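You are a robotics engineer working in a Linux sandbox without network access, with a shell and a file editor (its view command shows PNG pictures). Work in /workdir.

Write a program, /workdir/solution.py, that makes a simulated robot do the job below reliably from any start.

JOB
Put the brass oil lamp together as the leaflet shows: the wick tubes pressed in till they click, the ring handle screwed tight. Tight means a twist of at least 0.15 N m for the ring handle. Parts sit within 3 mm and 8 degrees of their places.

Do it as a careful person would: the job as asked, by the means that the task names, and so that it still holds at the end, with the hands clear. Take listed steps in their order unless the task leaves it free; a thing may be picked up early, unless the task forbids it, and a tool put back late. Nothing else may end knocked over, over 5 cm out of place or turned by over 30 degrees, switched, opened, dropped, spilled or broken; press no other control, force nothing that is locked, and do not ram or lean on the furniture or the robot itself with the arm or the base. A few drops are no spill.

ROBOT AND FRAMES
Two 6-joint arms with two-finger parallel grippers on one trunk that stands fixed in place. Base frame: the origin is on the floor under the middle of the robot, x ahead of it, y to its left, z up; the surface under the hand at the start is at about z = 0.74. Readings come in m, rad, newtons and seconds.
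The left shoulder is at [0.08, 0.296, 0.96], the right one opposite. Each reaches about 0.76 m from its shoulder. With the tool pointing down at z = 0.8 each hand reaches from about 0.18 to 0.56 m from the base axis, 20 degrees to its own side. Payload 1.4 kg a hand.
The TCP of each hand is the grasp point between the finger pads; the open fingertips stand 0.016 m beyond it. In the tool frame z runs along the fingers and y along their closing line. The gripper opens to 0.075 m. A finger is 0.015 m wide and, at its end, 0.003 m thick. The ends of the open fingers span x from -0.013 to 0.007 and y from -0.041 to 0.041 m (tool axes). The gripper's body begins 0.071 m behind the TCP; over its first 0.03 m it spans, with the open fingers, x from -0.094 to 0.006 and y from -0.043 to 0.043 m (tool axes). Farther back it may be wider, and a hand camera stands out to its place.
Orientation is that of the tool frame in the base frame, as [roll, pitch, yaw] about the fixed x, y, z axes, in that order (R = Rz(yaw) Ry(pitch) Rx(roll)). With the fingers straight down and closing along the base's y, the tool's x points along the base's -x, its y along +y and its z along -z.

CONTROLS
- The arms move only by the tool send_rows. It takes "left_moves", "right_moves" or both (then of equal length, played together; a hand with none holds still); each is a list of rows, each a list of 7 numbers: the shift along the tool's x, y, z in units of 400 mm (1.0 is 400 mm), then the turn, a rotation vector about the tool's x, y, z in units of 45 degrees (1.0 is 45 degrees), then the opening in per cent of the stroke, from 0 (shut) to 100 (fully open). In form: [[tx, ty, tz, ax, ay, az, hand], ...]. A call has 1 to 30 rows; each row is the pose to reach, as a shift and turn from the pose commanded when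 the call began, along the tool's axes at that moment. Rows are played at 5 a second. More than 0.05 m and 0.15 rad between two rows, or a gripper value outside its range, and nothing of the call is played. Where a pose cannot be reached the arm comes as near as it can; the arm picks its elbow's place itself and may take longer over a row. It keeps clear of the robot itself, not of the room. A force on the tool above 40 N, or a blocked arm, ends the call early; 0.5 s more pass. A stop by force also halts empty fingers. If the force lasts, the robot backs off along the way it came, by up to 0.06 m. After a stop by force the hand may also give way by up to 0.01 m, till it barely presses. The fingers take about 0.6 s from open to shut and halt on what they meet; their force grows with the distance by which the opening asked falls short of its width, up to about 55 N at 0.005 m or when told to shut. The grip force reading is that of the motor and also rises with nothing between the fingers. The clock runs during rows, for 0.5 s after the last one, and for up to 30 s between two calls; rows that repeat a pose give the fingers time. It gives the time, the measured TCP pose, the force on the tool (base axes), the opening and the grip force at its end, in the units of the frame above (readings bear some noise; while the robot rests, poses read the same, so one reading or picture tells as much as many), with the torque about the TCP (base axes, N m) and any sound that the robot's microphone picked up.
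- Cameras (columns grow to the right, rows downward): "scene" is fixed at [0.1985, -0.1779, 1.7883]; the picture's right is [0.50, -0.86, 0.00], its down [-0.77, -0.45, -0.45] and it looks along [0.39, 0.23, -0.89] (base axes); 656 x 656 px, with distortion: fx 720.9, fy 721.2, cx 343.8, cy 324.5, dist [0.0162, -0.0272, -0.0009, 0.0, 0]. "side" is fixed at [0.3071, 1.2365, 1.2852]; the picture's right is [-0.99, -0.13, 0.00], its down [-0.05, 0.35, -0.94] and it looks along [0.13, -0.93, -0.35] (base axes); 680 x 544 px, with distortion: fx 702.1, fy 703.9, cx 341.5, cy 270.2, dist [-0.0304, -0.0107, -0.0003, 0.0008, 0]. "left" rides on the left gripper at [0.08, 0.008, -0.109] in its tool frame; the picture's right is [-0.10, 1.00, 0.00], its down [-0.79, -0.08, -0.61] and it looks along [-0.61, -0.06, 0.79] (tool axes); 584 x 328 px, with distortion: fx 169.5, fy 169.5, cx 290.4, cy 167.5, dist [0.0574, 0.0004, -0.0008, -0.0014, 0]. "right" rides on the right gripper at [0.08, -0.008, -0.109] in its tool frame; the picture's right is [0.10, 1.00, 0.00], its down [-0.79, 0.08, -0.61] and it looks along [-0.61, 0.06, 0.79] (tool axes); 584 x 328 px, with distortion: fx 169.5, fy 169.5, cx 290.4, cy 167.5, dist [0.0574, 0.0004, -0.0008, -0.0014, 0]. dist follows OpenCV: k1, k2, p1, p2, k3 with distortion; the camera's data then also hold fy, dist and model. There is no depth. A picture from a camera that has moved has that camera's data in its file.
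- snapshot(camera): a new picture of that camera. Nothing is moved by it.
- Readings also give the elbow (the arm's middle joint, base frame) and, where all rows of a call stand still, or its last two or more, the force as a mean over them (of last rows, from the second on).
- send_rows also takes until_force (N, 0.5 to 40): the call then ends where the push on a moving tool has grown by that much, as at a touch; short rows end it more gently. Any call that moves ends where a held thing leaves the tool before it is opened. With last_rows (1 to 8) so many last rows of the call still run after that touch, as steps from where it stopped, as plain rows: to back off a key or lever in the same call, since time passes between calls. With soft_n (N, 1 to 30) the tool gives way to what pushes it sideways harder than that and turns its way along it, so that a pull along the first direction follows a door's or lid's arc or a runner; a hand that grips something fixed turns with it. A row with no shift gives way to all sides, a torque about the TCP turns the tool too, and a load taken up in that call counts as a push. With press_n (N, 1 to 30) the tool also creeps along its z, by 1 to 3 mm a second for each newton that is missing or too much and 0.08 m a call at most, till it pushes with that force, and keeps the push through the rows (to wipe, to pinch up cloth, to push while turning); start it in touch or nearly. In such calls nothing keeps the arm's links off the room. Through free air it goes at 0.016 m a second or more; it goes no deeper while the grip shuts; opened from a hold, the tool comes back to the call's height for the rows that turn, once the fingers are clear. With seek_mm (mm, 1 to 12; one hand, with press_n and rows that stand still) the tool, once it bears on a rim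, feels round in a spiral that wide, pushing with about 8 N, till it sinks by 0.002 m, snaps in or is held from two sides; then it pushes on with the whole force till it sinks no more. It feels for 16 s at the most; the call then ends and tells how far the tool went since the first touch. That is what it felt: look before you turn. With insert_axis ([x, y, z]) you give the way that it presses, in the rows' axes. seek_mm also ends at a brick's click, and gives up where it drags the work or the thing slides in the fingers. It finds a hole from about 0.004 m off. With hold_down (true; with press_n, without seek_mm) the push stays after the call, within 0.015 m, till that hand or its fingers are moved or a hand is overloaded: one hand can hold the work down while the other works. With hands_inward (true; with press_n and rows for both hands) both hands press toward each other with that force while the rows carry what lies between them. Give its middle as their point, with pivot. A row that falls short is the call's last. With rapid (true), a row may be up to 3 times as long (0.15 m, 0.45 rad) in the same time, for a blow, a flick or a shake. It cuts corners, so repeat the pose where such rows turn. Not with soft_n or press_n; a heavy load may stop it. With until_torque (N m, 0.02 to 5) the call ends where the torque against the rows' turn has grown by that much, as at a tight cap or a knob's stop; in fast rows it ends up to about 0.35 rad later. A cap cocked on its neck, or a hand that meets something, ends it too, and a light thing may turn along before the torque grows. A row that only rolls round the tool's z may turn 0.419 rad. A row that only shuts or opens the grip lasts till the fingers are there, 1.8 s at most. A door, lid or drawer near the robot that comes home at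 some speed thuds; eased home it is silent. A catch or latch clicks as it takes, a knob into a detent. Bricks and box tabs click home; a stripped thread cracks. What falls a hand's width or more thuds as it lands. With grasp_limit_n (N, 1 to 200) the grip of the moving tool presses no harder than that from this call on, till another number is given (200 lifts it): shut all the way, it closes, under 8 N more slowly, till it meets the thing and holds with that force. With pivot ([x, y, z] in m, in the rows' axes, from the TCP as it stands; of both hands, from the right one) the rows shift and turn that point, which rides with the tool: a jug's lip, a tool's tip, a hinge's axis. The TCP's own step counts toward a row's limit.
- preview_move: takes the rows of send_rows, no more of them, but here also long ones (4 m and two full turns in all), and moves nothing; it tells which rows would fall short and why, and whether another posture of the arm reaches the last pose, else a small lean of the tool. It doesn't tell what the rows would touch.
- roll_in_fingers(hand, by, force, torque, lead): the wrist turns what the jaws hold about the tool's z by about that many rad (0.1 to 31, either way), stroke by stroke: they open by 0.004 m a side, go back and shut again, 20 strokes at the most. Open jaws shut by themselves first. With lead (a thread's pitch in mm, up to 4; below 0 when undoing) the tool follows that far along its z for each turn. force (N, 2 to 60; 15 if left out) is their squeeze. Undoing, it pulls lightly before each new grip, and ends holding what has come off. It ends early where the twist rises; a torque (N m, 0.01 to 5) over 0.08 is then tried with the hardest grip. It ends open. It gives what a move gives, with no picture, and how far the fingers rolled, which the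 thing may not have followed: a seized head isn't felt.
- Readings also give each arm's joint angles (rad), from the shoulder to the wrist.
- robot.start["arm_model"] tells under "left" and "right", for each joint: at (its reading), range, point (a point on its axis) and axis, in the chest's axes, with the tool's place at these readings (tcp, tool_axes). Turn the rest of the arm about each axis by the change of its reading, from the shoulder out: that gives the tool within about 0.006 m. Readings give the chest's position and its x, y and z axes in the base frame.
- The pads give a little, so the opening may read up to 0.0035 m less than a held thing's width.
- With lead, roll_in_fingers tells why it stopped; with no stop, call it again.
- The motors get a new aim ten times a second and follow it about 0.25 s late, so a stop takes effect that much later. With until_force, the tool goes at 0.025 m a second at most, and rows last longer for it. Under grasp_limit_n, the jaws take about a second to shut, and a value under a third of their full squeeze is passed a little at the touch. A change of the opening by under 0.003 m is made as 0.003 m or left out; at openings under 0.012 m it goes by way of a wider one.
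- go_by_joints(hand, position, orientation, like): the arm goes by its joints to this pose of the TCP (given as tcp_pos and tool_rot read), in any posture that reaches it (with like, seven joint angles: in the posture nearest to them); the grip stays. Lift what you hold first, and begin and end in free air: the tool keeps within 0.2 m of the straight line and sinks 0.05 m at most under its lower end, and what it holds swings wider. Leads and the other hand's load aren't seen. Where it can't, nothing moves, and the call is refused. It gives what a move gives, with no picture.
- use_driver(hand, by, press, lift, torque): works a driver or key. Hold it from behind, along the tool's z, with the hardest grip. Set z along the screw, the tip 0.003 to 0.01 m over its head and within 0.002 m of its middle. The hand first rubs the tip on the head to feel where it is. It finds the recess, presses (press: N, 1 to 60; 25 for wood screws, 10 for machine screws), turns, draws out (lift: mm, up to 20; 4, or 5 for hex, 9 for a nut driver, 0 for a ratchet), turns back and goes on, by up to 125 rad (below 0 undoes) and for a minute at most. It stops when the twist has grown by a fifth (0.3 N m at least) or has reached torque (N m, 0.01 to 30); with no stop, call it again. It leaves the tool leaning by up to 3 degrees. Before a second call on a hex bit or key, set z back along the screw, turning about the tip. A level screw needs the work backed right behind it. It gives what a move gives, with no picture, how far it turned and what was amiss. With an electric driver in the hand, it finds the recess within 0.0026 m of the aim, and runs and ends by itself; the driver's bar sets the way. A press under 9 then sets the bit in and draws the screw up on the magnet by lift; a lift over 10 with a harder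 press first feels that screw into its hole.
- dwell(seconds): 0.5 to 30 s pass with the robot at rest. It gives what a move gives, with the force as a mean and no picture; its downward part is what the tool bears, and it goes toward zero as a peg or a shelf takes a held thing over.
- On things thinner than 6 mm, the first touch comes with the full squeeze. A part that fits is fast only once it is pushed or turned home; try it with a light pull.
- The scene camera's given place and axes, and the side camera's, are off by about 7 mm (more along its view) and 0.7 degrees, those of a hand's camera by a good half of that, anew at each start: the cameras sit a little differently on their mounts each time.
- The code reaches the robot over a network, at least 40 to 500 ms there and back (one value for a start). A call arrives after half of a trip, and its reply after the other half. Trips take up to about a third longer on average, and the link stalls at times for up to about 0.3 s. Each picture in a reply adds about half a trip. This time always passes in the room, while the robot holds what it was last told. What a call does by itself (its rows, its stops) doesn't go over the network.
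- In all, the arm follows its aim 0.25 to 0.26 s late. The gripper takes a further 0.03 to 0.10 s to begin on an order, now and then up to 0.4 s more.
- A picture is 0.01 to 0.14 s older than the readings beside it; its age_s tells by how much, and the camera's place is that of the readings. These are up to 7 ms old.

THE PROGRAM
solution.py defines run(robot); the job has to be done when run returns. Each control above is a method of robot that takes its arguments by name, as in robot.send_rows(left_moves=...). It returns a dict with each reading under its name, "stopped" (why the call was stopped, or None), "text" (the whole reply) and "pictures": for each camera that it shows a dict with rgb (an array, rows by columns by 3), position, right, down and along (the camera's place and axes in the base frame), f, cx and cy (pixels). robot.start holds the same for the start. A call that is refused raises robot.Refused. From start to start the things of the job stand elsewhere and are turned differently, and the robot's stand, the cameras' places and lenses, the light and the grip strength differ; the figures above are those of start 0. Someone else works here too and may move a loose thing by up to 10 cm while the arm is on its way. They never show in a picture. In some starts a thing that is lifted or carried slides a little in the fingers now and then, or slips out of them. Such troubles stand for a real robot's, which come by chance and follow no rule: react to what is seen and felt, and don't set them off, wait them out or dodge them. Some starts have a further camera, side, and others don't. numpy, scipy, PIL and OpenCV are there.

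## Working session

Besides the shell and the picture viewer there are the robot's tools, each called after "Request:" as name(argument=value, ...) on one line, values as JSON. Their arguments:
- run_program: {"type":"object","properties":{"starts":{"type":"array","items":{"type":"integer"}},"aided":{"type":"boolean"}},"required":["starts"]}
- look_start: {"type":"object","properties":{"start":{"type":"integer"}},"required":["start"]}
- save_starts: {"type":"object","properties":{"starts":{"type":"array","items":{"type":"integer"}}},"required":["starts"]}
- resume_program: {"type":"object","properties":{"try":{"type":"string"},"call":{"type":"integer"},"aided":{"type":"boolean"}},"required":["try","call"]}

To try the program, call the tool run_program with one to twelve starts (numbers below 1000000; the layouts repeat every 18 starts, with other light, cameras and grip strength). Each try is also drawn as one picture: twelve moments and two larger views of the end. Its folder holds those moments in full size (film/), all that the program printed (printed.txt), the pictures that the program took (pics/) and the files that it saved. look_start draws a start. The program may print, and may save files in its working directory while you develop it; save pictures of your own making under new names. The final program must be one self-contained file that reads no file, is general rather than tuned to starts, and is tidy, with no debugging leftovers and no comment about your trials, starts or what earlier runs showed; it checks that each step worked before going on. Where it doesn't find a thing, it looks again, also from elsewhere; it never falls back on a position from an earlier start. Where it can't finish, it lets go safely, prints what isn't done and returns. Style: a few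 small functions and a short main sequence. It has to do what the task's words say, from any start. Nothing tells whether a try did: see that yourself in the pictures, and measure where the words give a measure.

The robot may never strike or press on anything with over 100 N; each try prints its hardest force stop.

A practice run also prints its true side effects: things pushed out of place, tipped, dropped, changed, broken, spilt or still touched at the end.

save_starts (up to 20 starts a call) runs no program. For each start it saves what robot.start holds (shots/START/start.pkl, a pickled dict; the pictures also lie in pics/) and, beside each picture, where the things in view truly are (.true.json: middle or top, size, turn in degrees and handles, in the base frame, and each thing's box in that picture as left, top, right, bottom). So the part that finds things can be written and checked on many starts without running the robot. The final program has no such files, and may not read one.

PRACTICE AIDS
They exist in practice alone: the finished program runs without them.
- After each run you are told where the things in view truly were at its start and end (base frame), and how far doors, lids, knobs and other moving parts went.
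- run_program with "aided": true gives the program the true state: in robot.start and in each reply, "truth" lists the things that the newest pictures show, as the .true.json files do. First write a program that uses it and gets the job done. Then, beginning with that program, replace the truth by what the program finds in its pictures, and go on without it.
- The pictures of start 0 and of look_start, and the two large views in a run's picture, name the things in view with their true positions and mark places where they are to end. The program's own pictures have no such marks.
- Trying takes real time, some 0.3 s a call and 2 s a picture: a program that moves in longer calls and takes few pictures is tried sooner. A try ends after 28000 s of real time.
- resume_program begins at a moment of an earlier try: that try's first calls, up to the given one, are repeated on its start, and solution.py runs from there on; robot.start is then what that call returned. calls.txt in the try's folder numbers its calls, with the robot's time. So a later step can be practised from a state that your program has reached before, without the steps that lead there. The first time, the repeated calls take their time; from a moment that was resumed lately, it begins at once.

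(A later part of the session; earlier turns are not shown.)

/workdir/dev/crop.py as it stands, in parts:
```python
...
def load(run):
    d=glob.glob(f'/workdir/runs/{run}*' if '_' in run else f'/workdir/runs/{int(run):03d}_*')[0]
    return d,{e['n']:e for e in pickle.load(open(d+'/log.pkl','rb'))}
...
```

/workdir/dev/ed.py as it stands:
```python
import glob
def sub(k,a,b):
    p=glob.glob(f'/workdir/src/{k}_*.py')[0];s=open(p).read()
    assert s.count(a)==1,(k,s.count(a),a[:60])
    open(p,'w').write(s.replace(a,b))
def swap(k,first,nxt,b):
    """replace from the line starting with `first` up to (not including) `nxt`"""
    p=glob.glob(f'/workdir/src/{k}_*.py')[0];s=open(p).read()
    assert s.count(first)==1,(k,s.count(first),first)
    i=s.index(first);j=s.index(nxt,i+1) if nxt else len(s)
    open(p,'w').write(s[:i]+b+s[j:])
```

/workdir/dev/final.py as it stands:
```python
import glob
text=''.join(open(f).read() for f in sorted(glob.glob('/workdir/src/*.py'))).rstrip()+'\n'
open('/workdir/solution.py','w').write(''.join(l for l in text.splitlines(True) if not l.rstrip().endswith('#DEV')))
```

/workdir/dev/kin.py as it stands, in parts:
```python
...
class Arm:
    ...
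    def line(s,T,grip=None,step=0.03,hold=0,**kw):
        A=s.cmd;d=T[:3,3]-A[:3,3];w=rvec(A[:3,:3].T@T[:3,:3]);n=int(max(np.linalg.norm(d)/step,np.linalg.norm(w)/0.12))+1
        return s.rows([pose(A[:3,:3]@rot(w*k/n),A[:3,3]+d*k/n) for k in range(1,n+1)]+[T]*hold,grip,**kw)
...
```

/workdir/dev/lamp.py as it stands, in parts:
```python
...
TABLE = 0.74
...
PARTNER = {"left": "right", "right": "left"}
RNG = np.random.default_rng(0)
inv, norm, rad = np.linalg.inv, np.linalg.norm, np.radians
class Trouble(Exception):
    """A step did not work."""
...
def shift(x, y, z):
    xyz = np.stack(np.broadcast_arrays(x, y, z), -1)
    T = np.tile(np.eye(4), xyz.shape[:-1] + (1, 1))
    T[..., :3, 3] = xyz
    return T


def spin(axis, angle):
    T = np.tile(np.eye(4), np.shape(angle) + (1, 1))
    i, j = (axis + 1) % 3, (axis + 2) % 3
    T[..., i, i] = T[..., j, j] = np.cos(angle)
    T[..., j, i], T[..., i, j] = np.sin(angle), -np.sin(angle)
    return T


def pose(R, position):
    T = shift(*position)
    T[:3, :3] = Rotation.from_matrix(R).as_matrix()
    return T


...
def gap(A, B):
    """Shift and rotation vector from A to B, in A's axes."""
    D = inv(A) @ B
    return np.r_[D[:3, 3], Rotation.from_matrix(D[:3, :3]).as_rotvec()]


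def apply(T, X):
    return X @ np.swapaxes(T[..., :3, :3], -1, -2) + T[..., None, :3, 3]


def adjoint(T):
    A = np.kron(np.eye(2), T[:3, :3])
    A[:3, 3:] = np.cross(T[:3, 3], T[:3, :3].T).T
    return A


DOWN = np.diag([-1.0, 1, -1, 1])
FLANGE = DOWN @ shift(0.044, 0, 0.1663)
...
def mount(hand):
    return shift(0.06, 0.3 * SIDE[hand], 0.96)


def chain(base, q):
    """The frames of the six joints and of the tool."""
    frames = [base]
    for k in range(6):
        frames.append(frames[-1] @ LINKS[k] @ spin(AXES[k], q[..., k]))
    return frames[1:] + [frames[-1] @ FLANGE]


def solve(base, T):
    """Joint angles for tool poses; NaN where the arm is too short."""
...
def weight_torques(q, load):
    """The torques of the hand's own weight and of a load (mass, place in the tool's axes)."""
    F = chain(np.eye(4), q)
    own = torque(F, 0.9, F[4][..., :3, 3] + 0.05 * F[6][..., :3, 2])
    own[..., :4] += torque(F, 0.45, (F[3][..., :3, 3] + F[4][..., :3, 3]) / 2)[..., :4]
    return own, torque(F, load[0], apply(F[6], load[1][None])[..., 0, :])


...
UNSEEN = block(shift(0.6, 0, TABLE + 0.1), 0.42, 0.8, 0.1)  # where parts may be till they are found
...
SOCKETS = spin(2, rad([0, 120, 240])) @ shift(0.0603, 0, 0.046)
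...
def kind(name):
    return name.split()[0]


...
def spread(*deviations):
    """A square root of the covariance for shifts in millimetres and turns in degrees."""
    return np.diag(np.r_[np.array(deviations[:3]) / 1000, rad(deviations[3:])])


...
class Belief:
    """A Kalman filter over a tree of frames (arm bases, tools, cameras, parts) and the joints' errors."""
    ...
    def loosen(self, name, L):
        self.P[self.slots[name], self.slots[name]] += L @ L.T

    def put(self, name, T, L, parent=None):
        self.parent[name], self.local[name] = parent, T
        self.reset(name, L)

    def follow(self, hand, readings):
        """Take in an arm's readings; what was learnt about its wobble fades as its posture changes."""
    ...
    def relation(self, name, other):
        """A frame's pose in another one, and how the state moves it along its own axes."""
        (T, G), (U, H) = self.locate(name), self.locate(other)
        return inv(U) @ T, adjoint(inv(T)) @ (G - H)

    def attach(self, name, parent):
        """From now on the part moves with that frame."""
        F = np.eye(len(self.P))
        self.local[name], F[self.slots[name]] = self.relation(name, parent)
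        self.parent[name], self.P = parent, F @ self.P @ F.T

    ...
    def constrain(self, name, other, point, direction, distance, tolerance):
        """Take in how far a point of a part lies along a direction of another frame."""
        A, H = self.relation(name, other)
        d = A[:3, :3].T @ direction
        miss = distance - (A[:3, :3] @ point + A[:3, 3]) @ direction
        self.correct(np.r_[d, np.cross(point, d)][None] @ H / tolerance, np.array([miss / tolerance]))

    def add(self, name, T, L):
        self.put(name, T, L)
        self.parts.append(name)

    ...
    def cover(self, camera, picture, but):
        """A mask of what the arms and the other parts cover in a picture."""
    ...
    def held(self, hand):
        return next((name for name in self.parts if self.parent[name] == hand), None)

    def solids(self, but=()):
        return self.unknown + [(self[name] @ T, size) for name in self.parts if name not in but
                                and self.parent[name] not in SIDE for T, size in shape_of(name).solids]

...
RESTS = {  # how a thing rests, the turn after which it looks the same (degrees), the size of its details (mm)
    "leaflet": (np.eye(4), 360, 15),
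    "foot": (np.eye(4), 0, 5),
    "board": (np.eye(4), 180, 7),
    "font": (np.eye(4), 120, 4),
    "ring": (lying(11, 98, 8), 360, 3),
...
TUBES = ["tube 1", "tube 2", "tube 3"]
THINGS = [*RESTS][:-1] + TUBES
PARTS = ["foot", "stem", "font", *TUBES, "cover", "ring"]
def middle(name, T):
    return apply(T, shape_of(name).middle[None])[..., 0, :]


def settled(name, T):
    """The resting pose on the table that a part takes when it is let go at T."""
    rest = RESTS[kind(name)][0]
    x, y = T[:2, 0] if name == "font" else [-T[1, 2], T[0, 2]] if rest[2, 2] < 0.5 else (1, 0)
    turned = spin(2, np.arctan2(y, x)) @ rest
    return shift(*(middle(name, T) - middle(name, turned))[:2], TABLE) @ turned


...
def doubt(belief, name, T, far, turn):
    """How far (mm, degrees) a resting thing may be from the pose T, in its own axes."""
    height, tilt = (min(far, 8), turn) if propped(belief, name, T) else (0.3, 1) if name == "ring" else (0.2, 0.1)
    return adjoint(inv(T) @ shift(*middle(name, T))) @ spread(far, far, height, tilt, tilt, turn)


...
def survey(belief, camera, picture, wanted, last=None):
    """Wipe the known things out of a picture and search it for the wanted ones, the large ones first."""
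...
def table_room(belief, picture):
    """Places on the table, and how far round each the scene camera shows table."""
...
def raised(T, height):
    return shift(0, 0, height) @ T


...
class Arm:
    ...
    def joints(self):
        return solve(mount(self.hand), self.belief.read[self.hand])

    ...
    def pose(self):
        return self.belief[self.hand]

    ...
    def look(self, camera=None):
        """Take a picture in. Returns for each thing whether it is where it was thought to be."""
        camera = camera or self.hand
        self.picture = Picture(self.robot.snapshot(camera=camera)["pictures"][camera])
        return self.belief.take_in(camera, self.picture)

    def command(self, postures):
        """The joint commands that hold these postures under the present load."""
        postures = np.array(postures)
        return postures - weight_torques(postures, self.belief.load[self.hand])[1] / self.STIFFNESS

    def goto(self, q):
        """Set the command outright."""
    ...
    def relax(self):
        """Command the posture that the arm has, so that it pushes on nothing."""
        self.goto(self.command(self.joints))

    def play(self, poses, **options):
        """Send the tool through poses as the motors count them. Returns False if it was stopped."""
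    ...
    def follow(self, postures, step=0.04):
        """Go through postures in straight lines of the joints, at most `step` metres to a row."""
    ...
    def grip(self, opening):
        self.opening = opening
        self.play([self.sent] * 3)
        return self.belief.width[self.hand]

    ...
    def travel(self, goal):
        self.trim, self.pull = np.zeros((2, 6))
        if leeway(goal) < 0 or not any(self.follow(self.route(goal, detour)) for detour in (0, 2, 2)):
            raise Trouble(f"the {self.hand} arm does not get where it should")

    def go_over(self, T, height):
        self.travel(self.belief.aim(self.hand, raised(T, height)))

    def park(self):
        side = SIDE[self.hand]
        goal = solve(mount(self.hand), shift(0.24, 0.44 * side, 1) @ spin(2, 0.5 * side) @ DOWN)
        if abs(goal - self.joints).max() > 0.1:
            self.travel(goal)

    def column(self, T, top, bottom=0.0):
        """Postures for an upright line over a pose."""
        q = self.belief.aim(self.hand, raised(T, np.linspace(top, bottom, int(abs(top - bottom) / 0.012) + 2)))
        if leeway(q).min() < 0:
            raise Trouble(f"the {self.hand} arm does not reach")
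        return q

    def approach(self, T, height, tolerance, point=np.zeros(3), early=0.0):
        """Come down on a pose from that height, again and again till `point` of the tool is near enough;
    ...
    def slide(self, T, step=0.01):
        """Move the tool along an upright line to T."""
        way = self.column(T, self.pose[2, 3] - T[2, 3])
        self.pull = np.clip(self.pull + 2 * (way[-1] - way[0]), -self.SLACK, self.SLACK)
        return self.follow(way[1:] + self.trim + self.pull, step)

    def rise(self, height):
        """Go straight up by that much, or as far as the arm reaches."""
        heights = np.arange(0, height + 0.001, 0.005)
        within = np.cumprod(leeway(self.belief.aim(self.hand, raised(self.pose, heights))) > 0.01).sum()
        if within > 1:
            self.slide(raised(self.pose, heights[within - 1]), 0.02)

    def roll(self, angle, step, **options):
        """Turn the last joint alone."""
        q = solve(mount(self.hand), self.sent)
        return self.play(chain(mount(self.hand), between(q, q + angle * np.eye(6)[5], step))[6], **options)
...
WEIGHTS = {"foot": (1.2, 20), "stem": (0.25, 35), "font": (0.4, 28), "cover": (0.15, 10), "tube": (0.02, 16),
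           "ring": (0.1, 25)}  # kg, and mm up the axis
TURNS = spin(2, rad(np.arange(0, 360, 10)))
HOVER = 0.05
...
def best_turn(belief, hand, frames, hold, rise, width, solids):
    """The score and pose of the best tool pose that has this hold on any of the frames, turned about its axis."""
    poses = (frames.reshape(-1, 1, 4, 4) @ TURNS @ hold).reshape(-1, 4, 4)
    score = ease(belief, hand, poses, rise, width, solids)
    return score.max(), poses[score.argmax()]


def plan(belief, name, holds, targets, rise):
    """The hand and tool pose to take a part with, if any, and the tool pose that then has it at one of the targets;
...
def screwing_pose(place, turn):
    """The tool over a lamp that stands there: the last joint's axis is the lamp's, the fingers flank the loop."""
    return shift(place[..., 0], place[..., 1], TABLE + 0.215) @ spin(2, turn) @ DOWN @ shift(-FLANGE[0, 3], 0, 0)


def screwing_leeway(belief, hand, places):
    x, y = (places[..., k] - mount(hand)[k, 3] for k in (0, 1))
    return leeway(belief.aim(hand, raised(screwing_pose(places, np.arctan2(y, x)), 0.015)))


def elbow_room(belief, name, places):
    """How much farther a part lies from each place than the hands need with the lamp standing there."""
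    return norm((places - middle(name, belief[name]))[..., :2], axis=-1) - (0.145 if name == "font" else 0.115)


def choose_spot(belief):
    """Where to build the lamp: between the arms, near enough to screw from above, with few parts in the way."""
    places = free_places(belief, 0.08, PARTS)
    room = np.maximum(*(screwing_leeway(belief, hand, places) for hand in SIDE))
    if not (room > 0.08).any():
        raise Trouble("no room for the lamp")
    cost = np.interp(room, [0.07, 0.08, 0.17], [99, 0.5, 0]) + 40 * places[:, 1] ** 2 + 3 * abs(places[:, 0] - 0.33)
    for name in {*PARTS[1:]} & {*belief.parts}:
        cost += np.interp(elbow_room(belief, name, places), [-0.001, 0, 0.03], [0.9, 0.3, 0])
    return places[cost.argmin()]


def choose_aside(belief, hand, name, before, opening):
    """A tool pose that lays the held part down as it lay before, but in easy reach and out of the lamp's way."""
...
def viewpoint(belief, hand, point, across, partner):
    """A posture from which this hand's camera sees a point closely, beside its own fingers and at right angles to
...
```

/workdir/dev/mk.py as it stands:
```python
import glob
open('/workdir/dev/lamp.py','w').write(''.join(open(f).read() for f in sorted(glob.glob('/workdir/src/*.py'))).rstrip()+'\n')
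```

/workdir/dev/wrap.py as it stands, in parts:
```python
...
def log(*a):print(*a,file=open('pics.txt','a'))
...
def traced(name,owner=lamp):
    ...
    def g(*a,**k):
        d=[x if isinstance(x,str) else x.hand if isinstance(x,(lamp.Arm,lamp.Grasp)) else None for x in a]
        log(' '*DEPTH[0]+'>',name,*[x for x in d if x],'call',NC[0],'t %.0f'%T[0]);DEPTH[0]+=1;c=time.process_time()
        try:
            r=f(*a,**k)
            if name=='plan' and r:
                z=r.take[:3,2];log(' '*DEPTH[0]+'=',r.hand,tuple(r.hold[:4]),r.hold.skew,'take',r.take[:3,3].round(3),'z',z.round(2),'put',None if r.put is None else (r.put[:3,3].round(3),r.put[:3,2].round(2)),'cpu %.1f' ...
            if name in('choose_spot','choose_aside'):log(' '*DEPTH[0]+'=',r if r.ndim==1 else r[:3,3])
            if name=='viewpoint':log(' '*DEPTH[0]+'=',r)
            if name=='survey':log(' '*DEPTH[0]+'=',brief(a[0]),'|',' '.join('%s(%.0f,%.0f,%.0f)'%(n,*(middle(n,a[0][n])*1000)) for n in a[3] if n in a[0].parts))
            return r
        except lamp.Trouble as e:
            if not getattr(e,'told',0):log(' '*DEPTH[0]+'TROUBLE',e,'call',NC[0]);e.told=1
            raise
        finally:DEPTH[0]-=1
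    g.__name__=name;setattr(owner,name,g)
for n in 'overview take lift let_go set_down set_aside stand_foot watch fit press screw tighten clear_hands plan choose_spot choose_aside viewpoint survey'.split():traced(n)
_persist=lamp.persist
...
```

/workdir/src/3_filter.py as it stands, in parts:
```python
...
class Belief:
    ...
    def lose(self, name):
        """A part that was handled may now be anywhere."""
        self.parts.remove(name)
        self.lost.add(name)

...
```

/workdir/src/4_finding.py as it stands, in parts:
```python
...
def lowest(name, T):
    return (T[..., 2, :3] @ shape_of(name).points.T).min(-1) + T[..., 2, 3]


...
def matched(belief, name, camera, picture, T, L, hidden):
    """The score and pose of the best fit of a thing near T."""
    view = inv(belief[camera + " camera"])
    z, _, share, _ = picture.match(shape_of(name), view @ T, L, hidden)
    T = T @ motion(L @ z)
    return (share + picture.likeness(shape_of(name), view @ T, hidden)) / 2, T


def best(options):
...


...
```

```bash
cd /workdir/dev && grep -h "strokes\|twist" ../runs/03[12]_*/pics.txt | cut -c1-150; cat > ../src/7_job.py <<'EOF'
# ---------------------------------------------------------------- looking, taking and setting down

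def overview(belief, arms):
    """Find all things: with the scene camera, and what that does not show with the hands' cameras."""
    for arm in arms.values():
        arm.park()
    loose = [name for name in PARTS if name in belief.parts and belief.parent[name] is None]
    for name in loose:
        belief.loosen(name, doubt(belief, name, belief[name], 3, 3))
    verdicts = arm.look("scene")
    for name in loose:
        if verdicts.get(name) is False:
            belief.lose(name)
    survey(belief, "scene", arm.picture, THINGS)
    belief.table = belief.table or table_room(belief, arm.picture)
    for arm in arms.values():
        arm.look()
    for bearing, hand in product((-0.7, 0, -0.35, 0.4), SIDE):
        if not {*PARTS} <= {*belief.parts}:
            belief.unknown = [UNSEEN]
            arms[hand].go_over(mount(hand) @ spin(2, bearing * SIDE[hand]) @ shift(0.27, 0, 0) @ DOWN, 0.04)
            arms[hand].look()
            survey(belief, hand, arms[hand].picture, THINGS)
            arms[hand].park()
    belief.unknown = []


def call_up(arms, hand, opening):
    """The arm that is to work, the other one being out of its way."""
    arms[PARTNER[hand]].park()
    arms[hand].opening = opening
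    return arms[hand]


def inspect(belief, arms, name, slope):
    """Bring the nearer hand's camera close to a part, so that it looks down by about that slope."""
    point = middle(name, belief[name])
    arm = call_up(arms, min(SIDE, key=lambda hand: norm(point - mount(hand)[:3, 3])), 0)
    posture = viewpoint(belief, arm.hand, point, lambda line: 1 - 3 * (line[:, 2] + slope) ** 2,
                        [belief.joints[PARTNER[arm.hand]]], [name])
    if posture is None:
        raise Trouble(f"no hand gets a view of the {name}")
    arm.travel(posture)
    return arm


def refind(belief, arm, name):
    """Search for a loose part afresh, near where it was thought to be."""
    last = belief[name]
    belief.parts.remove(name)
    arm.look()
    survey(belief, arm.hand, arm.picture, [name], last)
    if name not in belief.parts:
        belief.lost.add(name)
        raise Trouble(f"the {name} is not where it was seen")


def sliding(belief, name):
    """How a part may have moved: a held one in the pads, a mounted one round its axis, a loose one on the table."""
    if belief.parent[name] in SIDE:
        return adjoint(inv(belief.local[name])) @ spread(1, 0.2, 1, 0.3, 2, 0.3) + spread(0, 0, 0, 0, 0, 2)
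    return spread(0.2, 0.2, 0.2, 0.2, 0.2, 2) if belief.parent[name] else doubt(belief, name, belief[name], 1, 2)


def missing(belief, watchers, names):
    """Look till these parts are seen, each time allowing that they have moved more. Returns those that aren't."""
    for allowance in (0.5, 3, 8):
        for name in names:
            belief.loosen(name, allowance * sliding(belief, name))
        verdicts = [arm.look() for arm in watchers]
        names = [name for name in names if False in (seen := [verdict.get(name) for verdict in verdicts])
                 and True not in seen]
        if not names:
            break
    return names


def confirm(belief, watchers, *names):
    for name in missing(belief, watchers, names):
        raise Trouble(f"the {name} is not where it should be")


def take(belief, arms, name, targets, rise):
    """Look closely at a part and pick it up, if it can be so that it can come down on one of the targets."""
    if name not in belief.parts:
        raise Trouble(f"the {name} is not found")
    refind(belief, inspect(belief, arms, name, 0.75), name)
    hand, hold, T = plan(belief, name, targets, rise)
    arm, tool = call_up(arms, hand, hold.opening / 1000), inv(belief[name]) @ T
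    arm.go_over(T, HOVER)
    for attempt in range(3):
        confirm(belief, [arm], name)
        miss = (belief[name] @ tool - arm.pose)[:3, 3]
        if attempt == 2 or norm(miss[:2]) < 0.003 and -0.005 < miss[2] < 0.003:
            break
        arm.approach(belief[name] @ tool, 0.04, 0.0025, early=0.004)
    if not -4 < 1000 * arm.grip(0) - hold.width < 4 + hold.skew / 3:
        arm.grip(hold.opening / 1000)
        raise Trouble(f"the fingers did not get the {name}")
    lift(belief, arm, name, hold)
    return arm, hold


def lift(belief, arm, name, hold):
    """Take in that the fingers have a part between them and bear it, and lift it."""
    belief.attach(name, arm.hand)
    belief.loosen(name, adjoint(inv(belief.local[name])) @ spread(0.7, 3, 0.7, 3, 3, 3) * (1 + hold.skew / 20))
    for z in [0] if hold.skew else [-20, 20]:
        belief.constrain(name, arm.hand, np.array([0, 0, hold.height + z]) / 1000, np.array([0, 1, 0]), 0, 0.0004)
    mass, centre = WEIGHTS[kind(name)]
    arm.held_width, arm.taken_from, T = belief.width[arm.hand], belief[name], arm.pose
    belief.load[arm.hand] = mass, apply(belief.local[name], np.array([[0, 0, centre / 1000]]))[0]
    arm.slide(raised(T, HOVER))
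    arm.look()


def let_go(belief, arm, name, parent, opening, rise):
    """Hand the weight over, open the fingers and lift them away."""
    q, (mass, centre) = arm.joints, belief.load[arm.hand]
    for share in (0.5, 0):
        belief.load[arm.hand] = share * mass, centre
        arm.goto(arm.command(q))
    arm.trim, arm.pull = np.zeros((2, 6))
    arm.relax()
    belief.attach(name, parent)
    arm.grip(opening)
    arm.rise(rise)


def set_down(belief, arm, name, T, opening):
    """Bring the tool to a pose at which the held part rests on the table, and leave it there."""
    arm.go_over(T, HOVER)
    belief.loosen(name, sliding(belief, name))
    arm.look()
    T = raised(T, TABLE - lowest(name, T @ belief.local[name]))
    arm.approach(raised(T, 0.015), 0.03, 0.008)
    arm.slide(raised(T, -0.003), 0.005)
    let_go(belief, arm, name, None, opening, HOVER)
    T = settled(name, belief[name])
    belief.put(name, T, doubt(belief, name, T, 8, 8))
    if arm.look().get(name) is False:
        refind(belief, arm, name)


def set_aside(belief, arm, name):
    opening = min(arm.held_width + 0.02, 0.075)
    set_down(belief, arm, name, choose_aside(belief, arm.hand, name, arm.taken_from, opening), opening)


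def bring(belief, arms, name, targets, rise):
    """Pick a part up so that it can come down on one of the targets, by way of a better place if need be.
    Returns the arm, the tool's pose at the target and the opening for letting go."""
    for _ in range(4):
        arm, hold = take(belief, arms, name, targets, rise)
        opening = hold.release / 1000
        score, T = best_turn(belief, arm.hand, targets, inv(belief.local[name]), rise, opening, belief.solids())
        if score > -np.inf and not hold.skew:
            return arm, T, opening
        set_aside(belief, arm, name)
    raise Trouble(f"no hold brings the {name} to its place")


# ---------------------------------------------------------------- the steps of the job

Seat = namedtuple("Seat", "parent pose depth")  # on what and where a part sits, and how far it slides down to there
ROD = 0.194
SEATS = {"stem": 0.035, "font": 0.105, "cover": 0.161, "ring": 0.191}  # heights on the foot; the ring's before screwing
SCREWED = 0.186


def tool_for(belief, name, part, like):
    """The tool's pose that has the held part at `part`, turned about its axis so as to be nearest to `like`."""
    M = inv(part) @ like @ belief.local[name]
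    return part @ spin(2, np.arctan2(M[1, 0] - M[0, 1], M[0, 0] + M[1, 1])) @ inv(belief.local[name])


def stand_foot(belief, arms):
    """Clear a spot that both hands reach, and stand the foot there."""
    belief.spot = choose_spot(belief)
    for name in PARTS[1:]:
        if name in belief.parts and elbow_room(belief, name, belief.spot) < 0:
            set_aside(belief, take(belief, arms, name, belief[name], HOVER)[0], name)
    if "foot" not in belief.parts or norm(belief["foot"][:3, 3] - belief.spot) > 0.02:
        arm, T, opening = bring(belief, arms, "foot", shift(*belief.spot), HOVER)
        set_down(belief, arm, "foot", T, opening)
    belief.spot = belief["foot"][:3, 3]
    if max(screwing_leeway(belief, hand, belief.spot) for hand in SIDE) < 0.04:
        raise Trouble("the foot stands out of reach")


def mounted(belief, name):
    return name in belief.parts and belief.parent[name] in PARTS


def free_seats(belief, name):
    if name not in TUBES:
        return [Seat("foot", shift(0, 0, SEATS[name]), ROD - SEATS[name])]
    taken = [belief.local[tube][:3, 3] for tube in TUBES if mounted(belief, tube)]
    return [Seat("font", socket @ shift(0, 0, -0.01), 0.01) for socket in SOCKETS
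            if all(norm(socket[:3, 3] - place) > 0.03 for place in taken)]


def offset(belief, name, seat):
    return (inv(seat.pose) @ belief.relation(name, seat.parent)[0])[:3, 3]


def over(belief, arm, seat, height):
    """The tool's pose that has the held part that high over a seat."""
    return raised(tool_for(belief, belief.held(arm.hand), belief[seat.parent] @ seat.pose, arm.pose), height)


def watch(belief, arms, arm, seat):
    """Bring the free hand's camera to where it sees what the working hand's camera can't judge."""
    helper, T = arms[PARTNER[arm.hand]], over(belief, arm, seat, seat.depth)
    across = np.cross(T[:3, 1], [0, 0, 1]) / norm(T[:2, 1])
    postures = np.r_[arm.column(T, 0.003, -seat.depth)[::3], arm.column(T, 0.03)[::2]]
    posture = viewpoint(belief, helper.hand, raised(belief[seat.parent] @ seat.pose, seat.depth)[:3, 3],
                        lambda line: (1 - (line @ across) ** 2) * (1 - line[:, 2] ** 2), postures, [])
    if posture is not None:
        helper.opening = 0
        helper.travel(posture)
    return [arm, helper]


def enter(belief, watchers, name, seat):
    """Centre the held part over the rod or socket and lower it; till it is seen to go on, aim a little aside."""
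    arm, depth = watchers[0], seat.depth
    belief.loosen(name, sliding(belief, name))
    for side, aside in enumerate((0, 0.001, 0.0015, 0.0015)):
        aim = seat._replace(pose=seat.pose @ spin(2, 2.1 * side) @ shift(aside, 0, 0))
        for attempt in range(4):
            confirm(belief, watchers, name, seat.parent)
            if attempt == 3 or attempt and norm(offset(belief, name, aim)[:2]) < 0.001:
                break
            T = over(belief, arm, aim, depth + (0.005 if attempt else 0.009))
            arm.approach(T, 0.021, 0.0008, belief.local[name][:3, 3])
        arm.slide(over(belief, arm, aim, max(depth - 0.012, -0.006)), 0.004)
        missing(belief, watchers[1:], [name])
        x, y, z = offset(belief, name, seat)
        print("   entered", offset(belief, name, seat) * 1000, depth, file=open("pics.txt", "a"))#DEV
        if z < max(0.002, depth - 0.004, min(0.8 * depth, 0.008)) and np.hypot(x, y) < 0.0035:
            return
        arm.slide(over(belief, arm, aim, depth + 0.02))
    arm.rise(0.03)
    raise Trouble(f"the {name} does not go on")


def lower(belief, arm, name, seat):
    """Slide the held part down to its seat."""
    for height in np.arange(-0.006, offset(belief, name, seat)[2] - 0.007, 0.03)[::-1]:
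        arm.slide(over(belief, arm, seat, height), 0.008)
        if offset(belief, name, seat)[2] > height + 0.015:
            arm.slide(over(belief, arm, seat, seat.depth + 0.02))
            raise Trouble(f"the {name} sticks")


def check_seated(belief, watchers, name, seat, turn):
    belief.add(name, seat.pose @ spin(2, turn), spread(0.4, 0.4, 3, 0.7, 0.7, 6), seat.parent)
    if missing(belief, watchers, [name]) or offset(belief, name, seat)[2] > (0.008 if name in TUBES else 0.004):
        belief.lose(name)
        raise Trouble(f"the {name} does not sit in its place")
    print("   seated", offset(belief, name, seat) * 1000, file=open("pics.txt", "a"))#DEV
    belief.constrain(name, seat.parent, np.zeros(3), np.array([0, 0, 1]), seat.pose[2, 3], 0.0004)


def sits(belief, arms, name, seat):
    """Look from the side whether a part that was lost is in this seat, turned any way."""
    perhaps, L = name + " perhaps", spread(1.5, 1.5, 3, 1, 1, 10)
    belief.add(perhaps, seat.pose, L, seat.parent)
    try:
        arm = inspect(belief, arms, perhaps, 0.4)
    finally:
        belief.parts.remove(perhaps)
    arm.look()
    T, hidden = belief[perhaps], belief.cover(arm.hand, arm.picture, name)
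    score, U = best(matched(belief, name, arm.hand, arm.picture, T @ turn, L, hidden) for turn in TURNS[:18:2])
    print("   sits", score, file=open("pics.txt", "a"))#DEV
    if score > 0.62:
        check_seated(belief, [arm], name, seat, gap(T, U)[5])
    return score > 0.62


def fit(belief, arms, name):
    """Take a part, lead it onto the rod or into a socket, slide it down and leave it there."""
    seats = free_seats(belief, name)
    if mounted(belief, name) or name in belief.lost and any(sits(belief, arms, name, seat) for seat in seats):
        return
    targets = np.array([belief[seat.parent] @ seat.pose for seat in seats])
    arm, T, opening = bring(belief, arms, name, targets, seats[0].depth + 0.03)
    seat = seats[norm((targets - T)[:, :3, 3], axis=1).argmin()]
    arm.go_over(T, seat.depth + 0.03)
    watchers = watch(belief, arms, arm, seat)
    enter(belief, watchers, name, seat)
    lower(belief, arm, name, seat)
    let_go(belief, arm, name, seat.parent, opening, seat.depth + 0.03)
    check_seated(belief, watchers, name, seat, gap(seat.pose, belief.local[name])[5])


def begin(belief, arms, name):
    if not mounted(belief, name):
        stand_foot(belief, arms)
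    fit(belief, arms, name)


def push(arm, tip):
    """Push down with a point of the tool, harder and harder. Returns whether something clicked."""
    touch, posture, floor, clicked = solve(mount(arm.hand), arm.sent), arm.joints, arm.pose[2, 3] - 0.012, False
    for force in range(4, 23, 3):
        lead = weight_torques(posture, (force / 9.81, tip))[1] / arm.STIFFNESS
        arm.play([chain(mount(arm.hand), touch + lead)[6]] * 3)
        if clicked or arm.pose[2, 3] < floor:
            break
        clicked = "snap" in arm.reply["text"] or "click" in arm.reply["text"]
    arm.follow([touch], 0.01)
    return clicked


def plug(belief, arms, name):
    """Stand a tube in a socket and press on its wick with the shut fingers till it clicks."""
    fit(belief, arms, name)
    tools = [shift(0, 0, 0.038) @ spin(1, rad(lean)) @ DOWN @ shift(0, 0, -0.016) for lean in (-10, -25)]
    options = [(*best_turn(belief, hand, belief[name], tool, 0.03, 0, belief.solids([name])), hand, k)
               for hand in SIDE for k, tool in enumerate(tools)]
    score, T, hand, _ = max(options, key=lambda option: option[0] - 0.3 * option[3])
    if score == -np.inf:
        raise Trouble(f"no hand can press the {name}")
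    arm, tool, tip = call_up(arms, hand, 0), inv(belief[name]) @ T, np.array([0, 0, 0.016])
    arm.go_over(T, 0.03)
    for _ in range(2):
        confirm(belief, [arm], "font")
        arm.approach(raised(belief[name] @ tool, 0.005), 0.025, 0.001, tip)
    arm.slide(raised(belief[name] @ tool, -0.002), 0.004)
    clicked = push(arm, tip)
    arm.rise(0.03)
    if not clicked:
        belief.lose(name)
        raise Trouble(f"the {name} did not click")


def tighten(arm):
    """Turn on in small steps. Returns whether the twist has become far more than the 0.15 N m asked for."""
    twists = []
    while len(twists) < 3 or np.mean(twists[-3:]) < 0.42 and len(twists) < 35 and arm.joints[5] > -1.95:
        arm.roll(-0.02, 0.05)
        twists.append(arm.reply[arm.hand + "_moment"][2])
    print("   twist", twists, file=open("pics.txt", "a"))#DEV
    return np.mean(twists[-3:]) > 0.33


def wind(belief, arm, name):
    """Turn the ring by half turns, its loop flat between the fingers. Returns whether it has become tight."""
    for _ in range(14):
        if not 0.003 < arm.grip(0) < 0.011:
            return False
        tight = not arm.roll(min(-1.25 - arm.joints[5], 0), 0.07, until_torque=0.12) and tighten(arm)
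        turn = np.arctan2(*(inv(belief["foot"]) @ arm.pose)[1::-1, 0])
        belief.put(name, shift(0, 0, SCREWED) @ spin(2, turn), spread(0.4, 0.4, 3, 0.7, 0.7, 4), "foot")
        if tight:
            return True
        arm.grip(0.075)
        arm.roll(np.pi * (arm.joints[5] < -1.2), 0.14)
    return False


def screw(belief, arms, name):
    """Stand the ring on the rod, screw it tight and see that it has come down on the cover."""
    fit(belief, arms, name)
    arm = call_up(arms, max(SIDE, key=lambda hand: screwing_leeway(belief, hand, belief["foot"][:3, 3])), 0.075)
    turns = np.arctan2(*belief[name][1::-1, 0]) + np.array([0, np.pi])
    turn = turns[abs(belief.aim(arm.hand, screwing_pose(belief["foot"][:3, 3], turns))[:, 5] - 0.35).argmin()]
    arm.go_over(screwing_pose(belief["foot"][:3, 3], turn), 0.015)
    for _ in range(2):
        confirm(belief, [arm], "foot")
        arm.approach(screwing_pose(belief["foot"][:3, 3], turn), 0.015, 0.001, FLANGE[:3, 3] * [1, 0, 0])
    tight = wind(belief, arm, name)
    arm.relax()
    arm.grip(0.075)
    arm.rise(0.04)
    if not tight or missing(belief, [arm], [name]) or belief.local[name][2, 3] > SCREWED + 0.003:
        belief.lose(name)
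        raise Trouble("the ring is not screwed tight")
    print("   strokes", belief.local[name][:3, 3], file=open("pics.txt", "a"))#DEV


def clear_hands(belief, arms):
    """Lay down what a hand holds, and take both hands out of the way."""
    for arm in sorted(arms.values(), key=lambda arm: (bool(belief.held(arm.hand)), RNG.random())):
        if name := belief.held(arm.hand):
            set_aside(belief, arm, name)
        elif arm.pose[2, 3] < TABLE + 0.1:
            arm.rise(HOVER)
        arm.park()


def persist(belief, arms, step, *names):
    """Do a step; after a mishap, look at everything again and start it anew. Returns whether it is done."""
    for attempt in range(7):
        try:
            if attempt or belief.table is None:
                clear_hands(belief, arms)
                overview(belief, arms)
            step(belief, arms, *names)
            return True
        except Trouble as trouble:
            print(trouble)
    return False


def run(robot):
    belief = Belief(robot.start)
    arms = {hand: Arm(robot, belief, hand) for hand in SIDE}
    steps = {"stem": begin, "font": fit, **dict.fromkeys(TUBES, plug), "cover": fit, "ring": screw}
    for name in list(steps):
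        if not persist(belief, arms, steps[name], name):
            break
        del steps[name]
    persist(belief, arms, clear_hands)
    print("Not done: " + ", ".join(steps) if steps else "The lamp is put together.")
EOF
python - <<'EOF'
from ed import *
sub(6,'''        cost += np.interp(elbow_room(belief, name, places), [-0.001, 0, 0.03], [0.9, 0.3, 0])
    return''','''        cost += np.interp(elbow_room(belief, name, places), [-0.001, 0, 0.03], [0.9, 0.3, 0])
    if "foot" in belief.parts:
        cost -= 0.2 * (norm(places - belief["foot"][:3, 3], axis=1) < 0.01)
    return''')
s=open('wrap.py').read()
s=s.replace("z=r.take[:3,2];log(' '*DEPTH[0]+'=',r.hand,tuple(r.hold[:4]),r.hold.skew,'take',r.take[:3,3].round(3),'z',z.round(2),'put',None if r.put is None else (r.put[:3,3].round(3),r.put[:3,2].round(2)),'cpu %.1f'%(time.process_time()-c))",
"z=r.pose[:3,2];log(' '*DEPTH[0]+'=',r.hand,tuple(r.hold[:4]),r.hold.skew,'take',r.pose[:3,3].round(3),'z',z.round(2),'cpu %.1f'%(time.process_time()-c))\n            if name=='bring':log(' '*DEPTH[0]+'= put',r[1][:3,3].round(3),r[1][:3,2].round(2))")
s=s.replace("overview take lift let_go set_down set_aside stand_foot watch fit press screw tighten","overview take bring inspect sits lift let_go set_down set_aside stand_foot watch enter lower fit push screw wind tighten")
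open('wrap.py','w').write(s)
EOF
python mk.py && python -m pyflakes lamp.py 2>/dev/null; cat ../tmp/d1.py; cat ../tmp/p3.py
```

```text
   twist 0.29
   strokes 8 [-0.0001 -0.      0.1853]
   twist 0.28
   strokes 8 [-0.      0.0001  0.1865]
   twist [0.12, 0.07, 0.13, 0.1, 0.17, 0.14, 0.1, 0.17, 0.19, 0.19, 0.17, 0.2, 0.17, 0.2, 0.25, 0.24, 0.21, 0.32, 0.31, 0.3]
   strokes 8 [-0.0001 -0.0001  0.1846]
   twist [0.07, 0.28, 0.25, 0.34, 0.34, 0.4]
   strokes 8 [ 0.     -0.0001  0.1864]
   twist [0.05, 0.15, 0.13, 0.15, 0.24, 0.32, 0.23, 0.3, 0.35, 0.35, 0.38]
   strokes 8 [ 0.0003 -0.0001  0.1852]
   twist [0.09, 0.17, 0.21, 0.18, 0.23, 0.23, 0.2, 0.27, 0.26, 0.31, 0.3, 0.3, 0.35, 0.34, 0.36, 0.38]
   strokes 8 [0.     0.0002 0.1863]
   twist [0.03, 0.16, 0.21, 0.22, 0.31, 0.23, 0.25, 0.31, 0.33, 0.33, 0.35, 0.46]
   strokes 8 [-0.0001  0.      0.1853]
import sys,time;sys.path.insert(0,'dev')
from data import *
ims=[]
for s in map(int,sys.argv[1:]):
    r=readings(s);B=Belief(r);t=time.time();p=Picture(r['pictures']['scene'])
    survey(B,'scene',p,THINGS)
    print(s,'%.0fs'%(time.time()-t),compare(B,s),'|',' '.join('%.2f'%sh for n,c,sh,z in B.trace if c==1),flush=True)
    ims.append(cv2.resize(outline_all(B,'scene',p,p.data['rgb'][:,:,::-1].copy()),(400,400),interpolation=cv2.INTER_AREA))
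ims+=[0*ims[0]]*(-len(ims)%4)
cv2.imwrite('tmp/a%s.png'%sys.argv[1],np.vstack([np.hstack(ims[i:i+4]) for i in range(0,len(ims),4)]))
import sys,time;sys.path.insert(0,'dev')
from data import *
for s in map(int,sys.argv[1:]):
    t0=time.time()
    r=readings(s+36 if 2<=s<14 else s+18 if s<2 else s);B=Belief(r);p=Picture(r['pictures']['scene']);survey(B,'scene',p,['leaflet','board']);I=spread(1,1,1,1,1,1)
    for k,T in true_parts(s).items():B.add(k,T,I)
    B.table=table_room(B,p);spot=choose_spot(B);inway=[n for n in PARTS[1:] if elbow_room(B,n,spot[:3,3])<0]
    out=[];k=0
    for n in inway:B.local[n]=shift(2,0,0)@B.local[n]
    for n in PARTS:
        z=dict(foot=0,stem=.035,font=.105,cover=.161,ring=.191).get(n)
        tg=spot@shift(0,0,z) if z is not None else (B['font']@SOCKETS@shift(0,0,-.01))[k]
        k+=z is None;rise=.04 if z is None or n=='foot' else .22-z
        if n in inway:out.append(n[:2]+' MOVE')
        else:
          try:
            g=plan(B,n,tg,rise);out.append('%s %s%d %s'%(n[:2],g.hand[0],g.hold.opening,'FETCH' if g.put is None else '%d'%np.degrees(np.arccos(-g.put[2,2]))))
          except Trouble:out.append(n+' NONE!!!')
        B.local[n]=tg
    print(s,spot[:2,3],' | '.join(out),'%ds'%(time.time()-t0),flush=True)
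```

```bash
cd /workdir/dev && python - <<'EOF'
from ed import *
sub(7,'arm.joints[5] < -1.2)','arm.joints[5] < -1.12)')
EOF
python mk.py; cd ..; export OMP_NUM_THREADS=1; python tmp/d1.py 38 39 40 41 42 43 > tmp/o1.txt & python tmp/d1.py 44 45 46 47 48 49 > tmp/o2.txt; wait; cat tmp/o1.txt tmp/o2.txt; cat solution.py
```

```text
38 4s fo:11/0 bo:13/0 fo:10/0 ri:14/4 co:8/0 st:10/0 tu:8/1 tu:13/1 tu:14/2 | 0.54 0.88 0.81 0.89 0.95 0.98 0.96 0.92 0.88 0.85
39 3s fo:3/0 bo:2/0 fo:4/0 ri:21/7 co:2/0 st:3/0 tu:2/1 tu:1/1 tu:3/7 | 0.50 0.89 0.90 0.87 0.70 0.95 0.90 0.92 0.91 0.78
40 3s fo:10/0 bo:12/0 fo:8/0 ri:12/1 co:8/0 st:9/0 tu:10/4 tu:6/2 tu:5/0 | 0.38 0.90 0.80 0.85 0.80 0.92 0.95 0.93 0.89 0.84
41 4s fo:8/0 bo:5/0 fo:7/0 ri:8/8 co:6/0 st:10/0 tu:6/7 tu:5/9 tu:6/7 | 0.52 0.91 0.80 0.82 0.79 0.95 0.91 0.86 0.78 0.74
42 3s le:12/-1 fo:6/0 bo:3/0 fo:9/0 ri:4/0 co:7/0 st:6/0 tu:4/0 tu:4/8 tu:3/6 | 0.50 0.95 0.92 0.78 0.82 0.92 0.78 0.82 0.81 0.80
43 3s fo:3/0 bo:3/0 fo:7/0 ri:5/1 co:0/0 st:6/0 tu:5/0 tu:3/0 tu:3/6 | 0.46 0.87 0.94 0.85 0.87 0.98 0.88 0.88 0.85 0.79
44 4s fo:27/0 bo:26/0 fo:28/0 ri:26/3 co:24/0 st:25/0 tu:25/7 tu:23/1 tu:24/2 | 0.53 0.92 0.84 0.84 0.78 0.89 0.93 0.81 0.78 0.71
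45 3s fo:5/0 bo:2/0 fo:9/0 ri:2/1 co:4/0 st:3/0 tu:4/12 tu:3/1 tu:4/7 | 0.51 0.82 0.88 0.81 0.93 0.96 0.94 0.75 0.68 0.74
46 5s fo:8/0 bo:7/0 fo:6/0 ri:7/0 co:8/0 st:11/0 tu:7/2 tu:3/4 tu:3/12 | 0.45 0.97 0.91 0.87 0.91 0.98 0.93 0.80 0.75 0.75
47 4s fo:14/0 fo:17/0 ri:4/9 co:6/0 st:15/0 tu:8/2 tu:5/0 tu:5/1 | 0.43 0.86 0.81 0.87 0.78 0.96 0.92 0.98 0.92 0.90
48 4s fo:9/0 bo:10/0 fo:3/0 ri:8/9 co:6/0 st:5/0 tu:10/10 tu:5/2 tu:3/3 | 0.50 0.91 0.86 0.85 0.76 0.93 0.92 0.88 0.89 0.86
49 2s le:12/0 fo:8/0 bo:4/0 fo:12/0 ri:4/1 co:10/0 st:10/0 tu:6/5 tu:9/5 tu:7/8 | 0.36 0.96 0.81 0.83 0.82 0.93 0.91 0.84 0.82 0.79
import sys
sys.path.insert(0,'/workdir/dev')
from wrap import run
```

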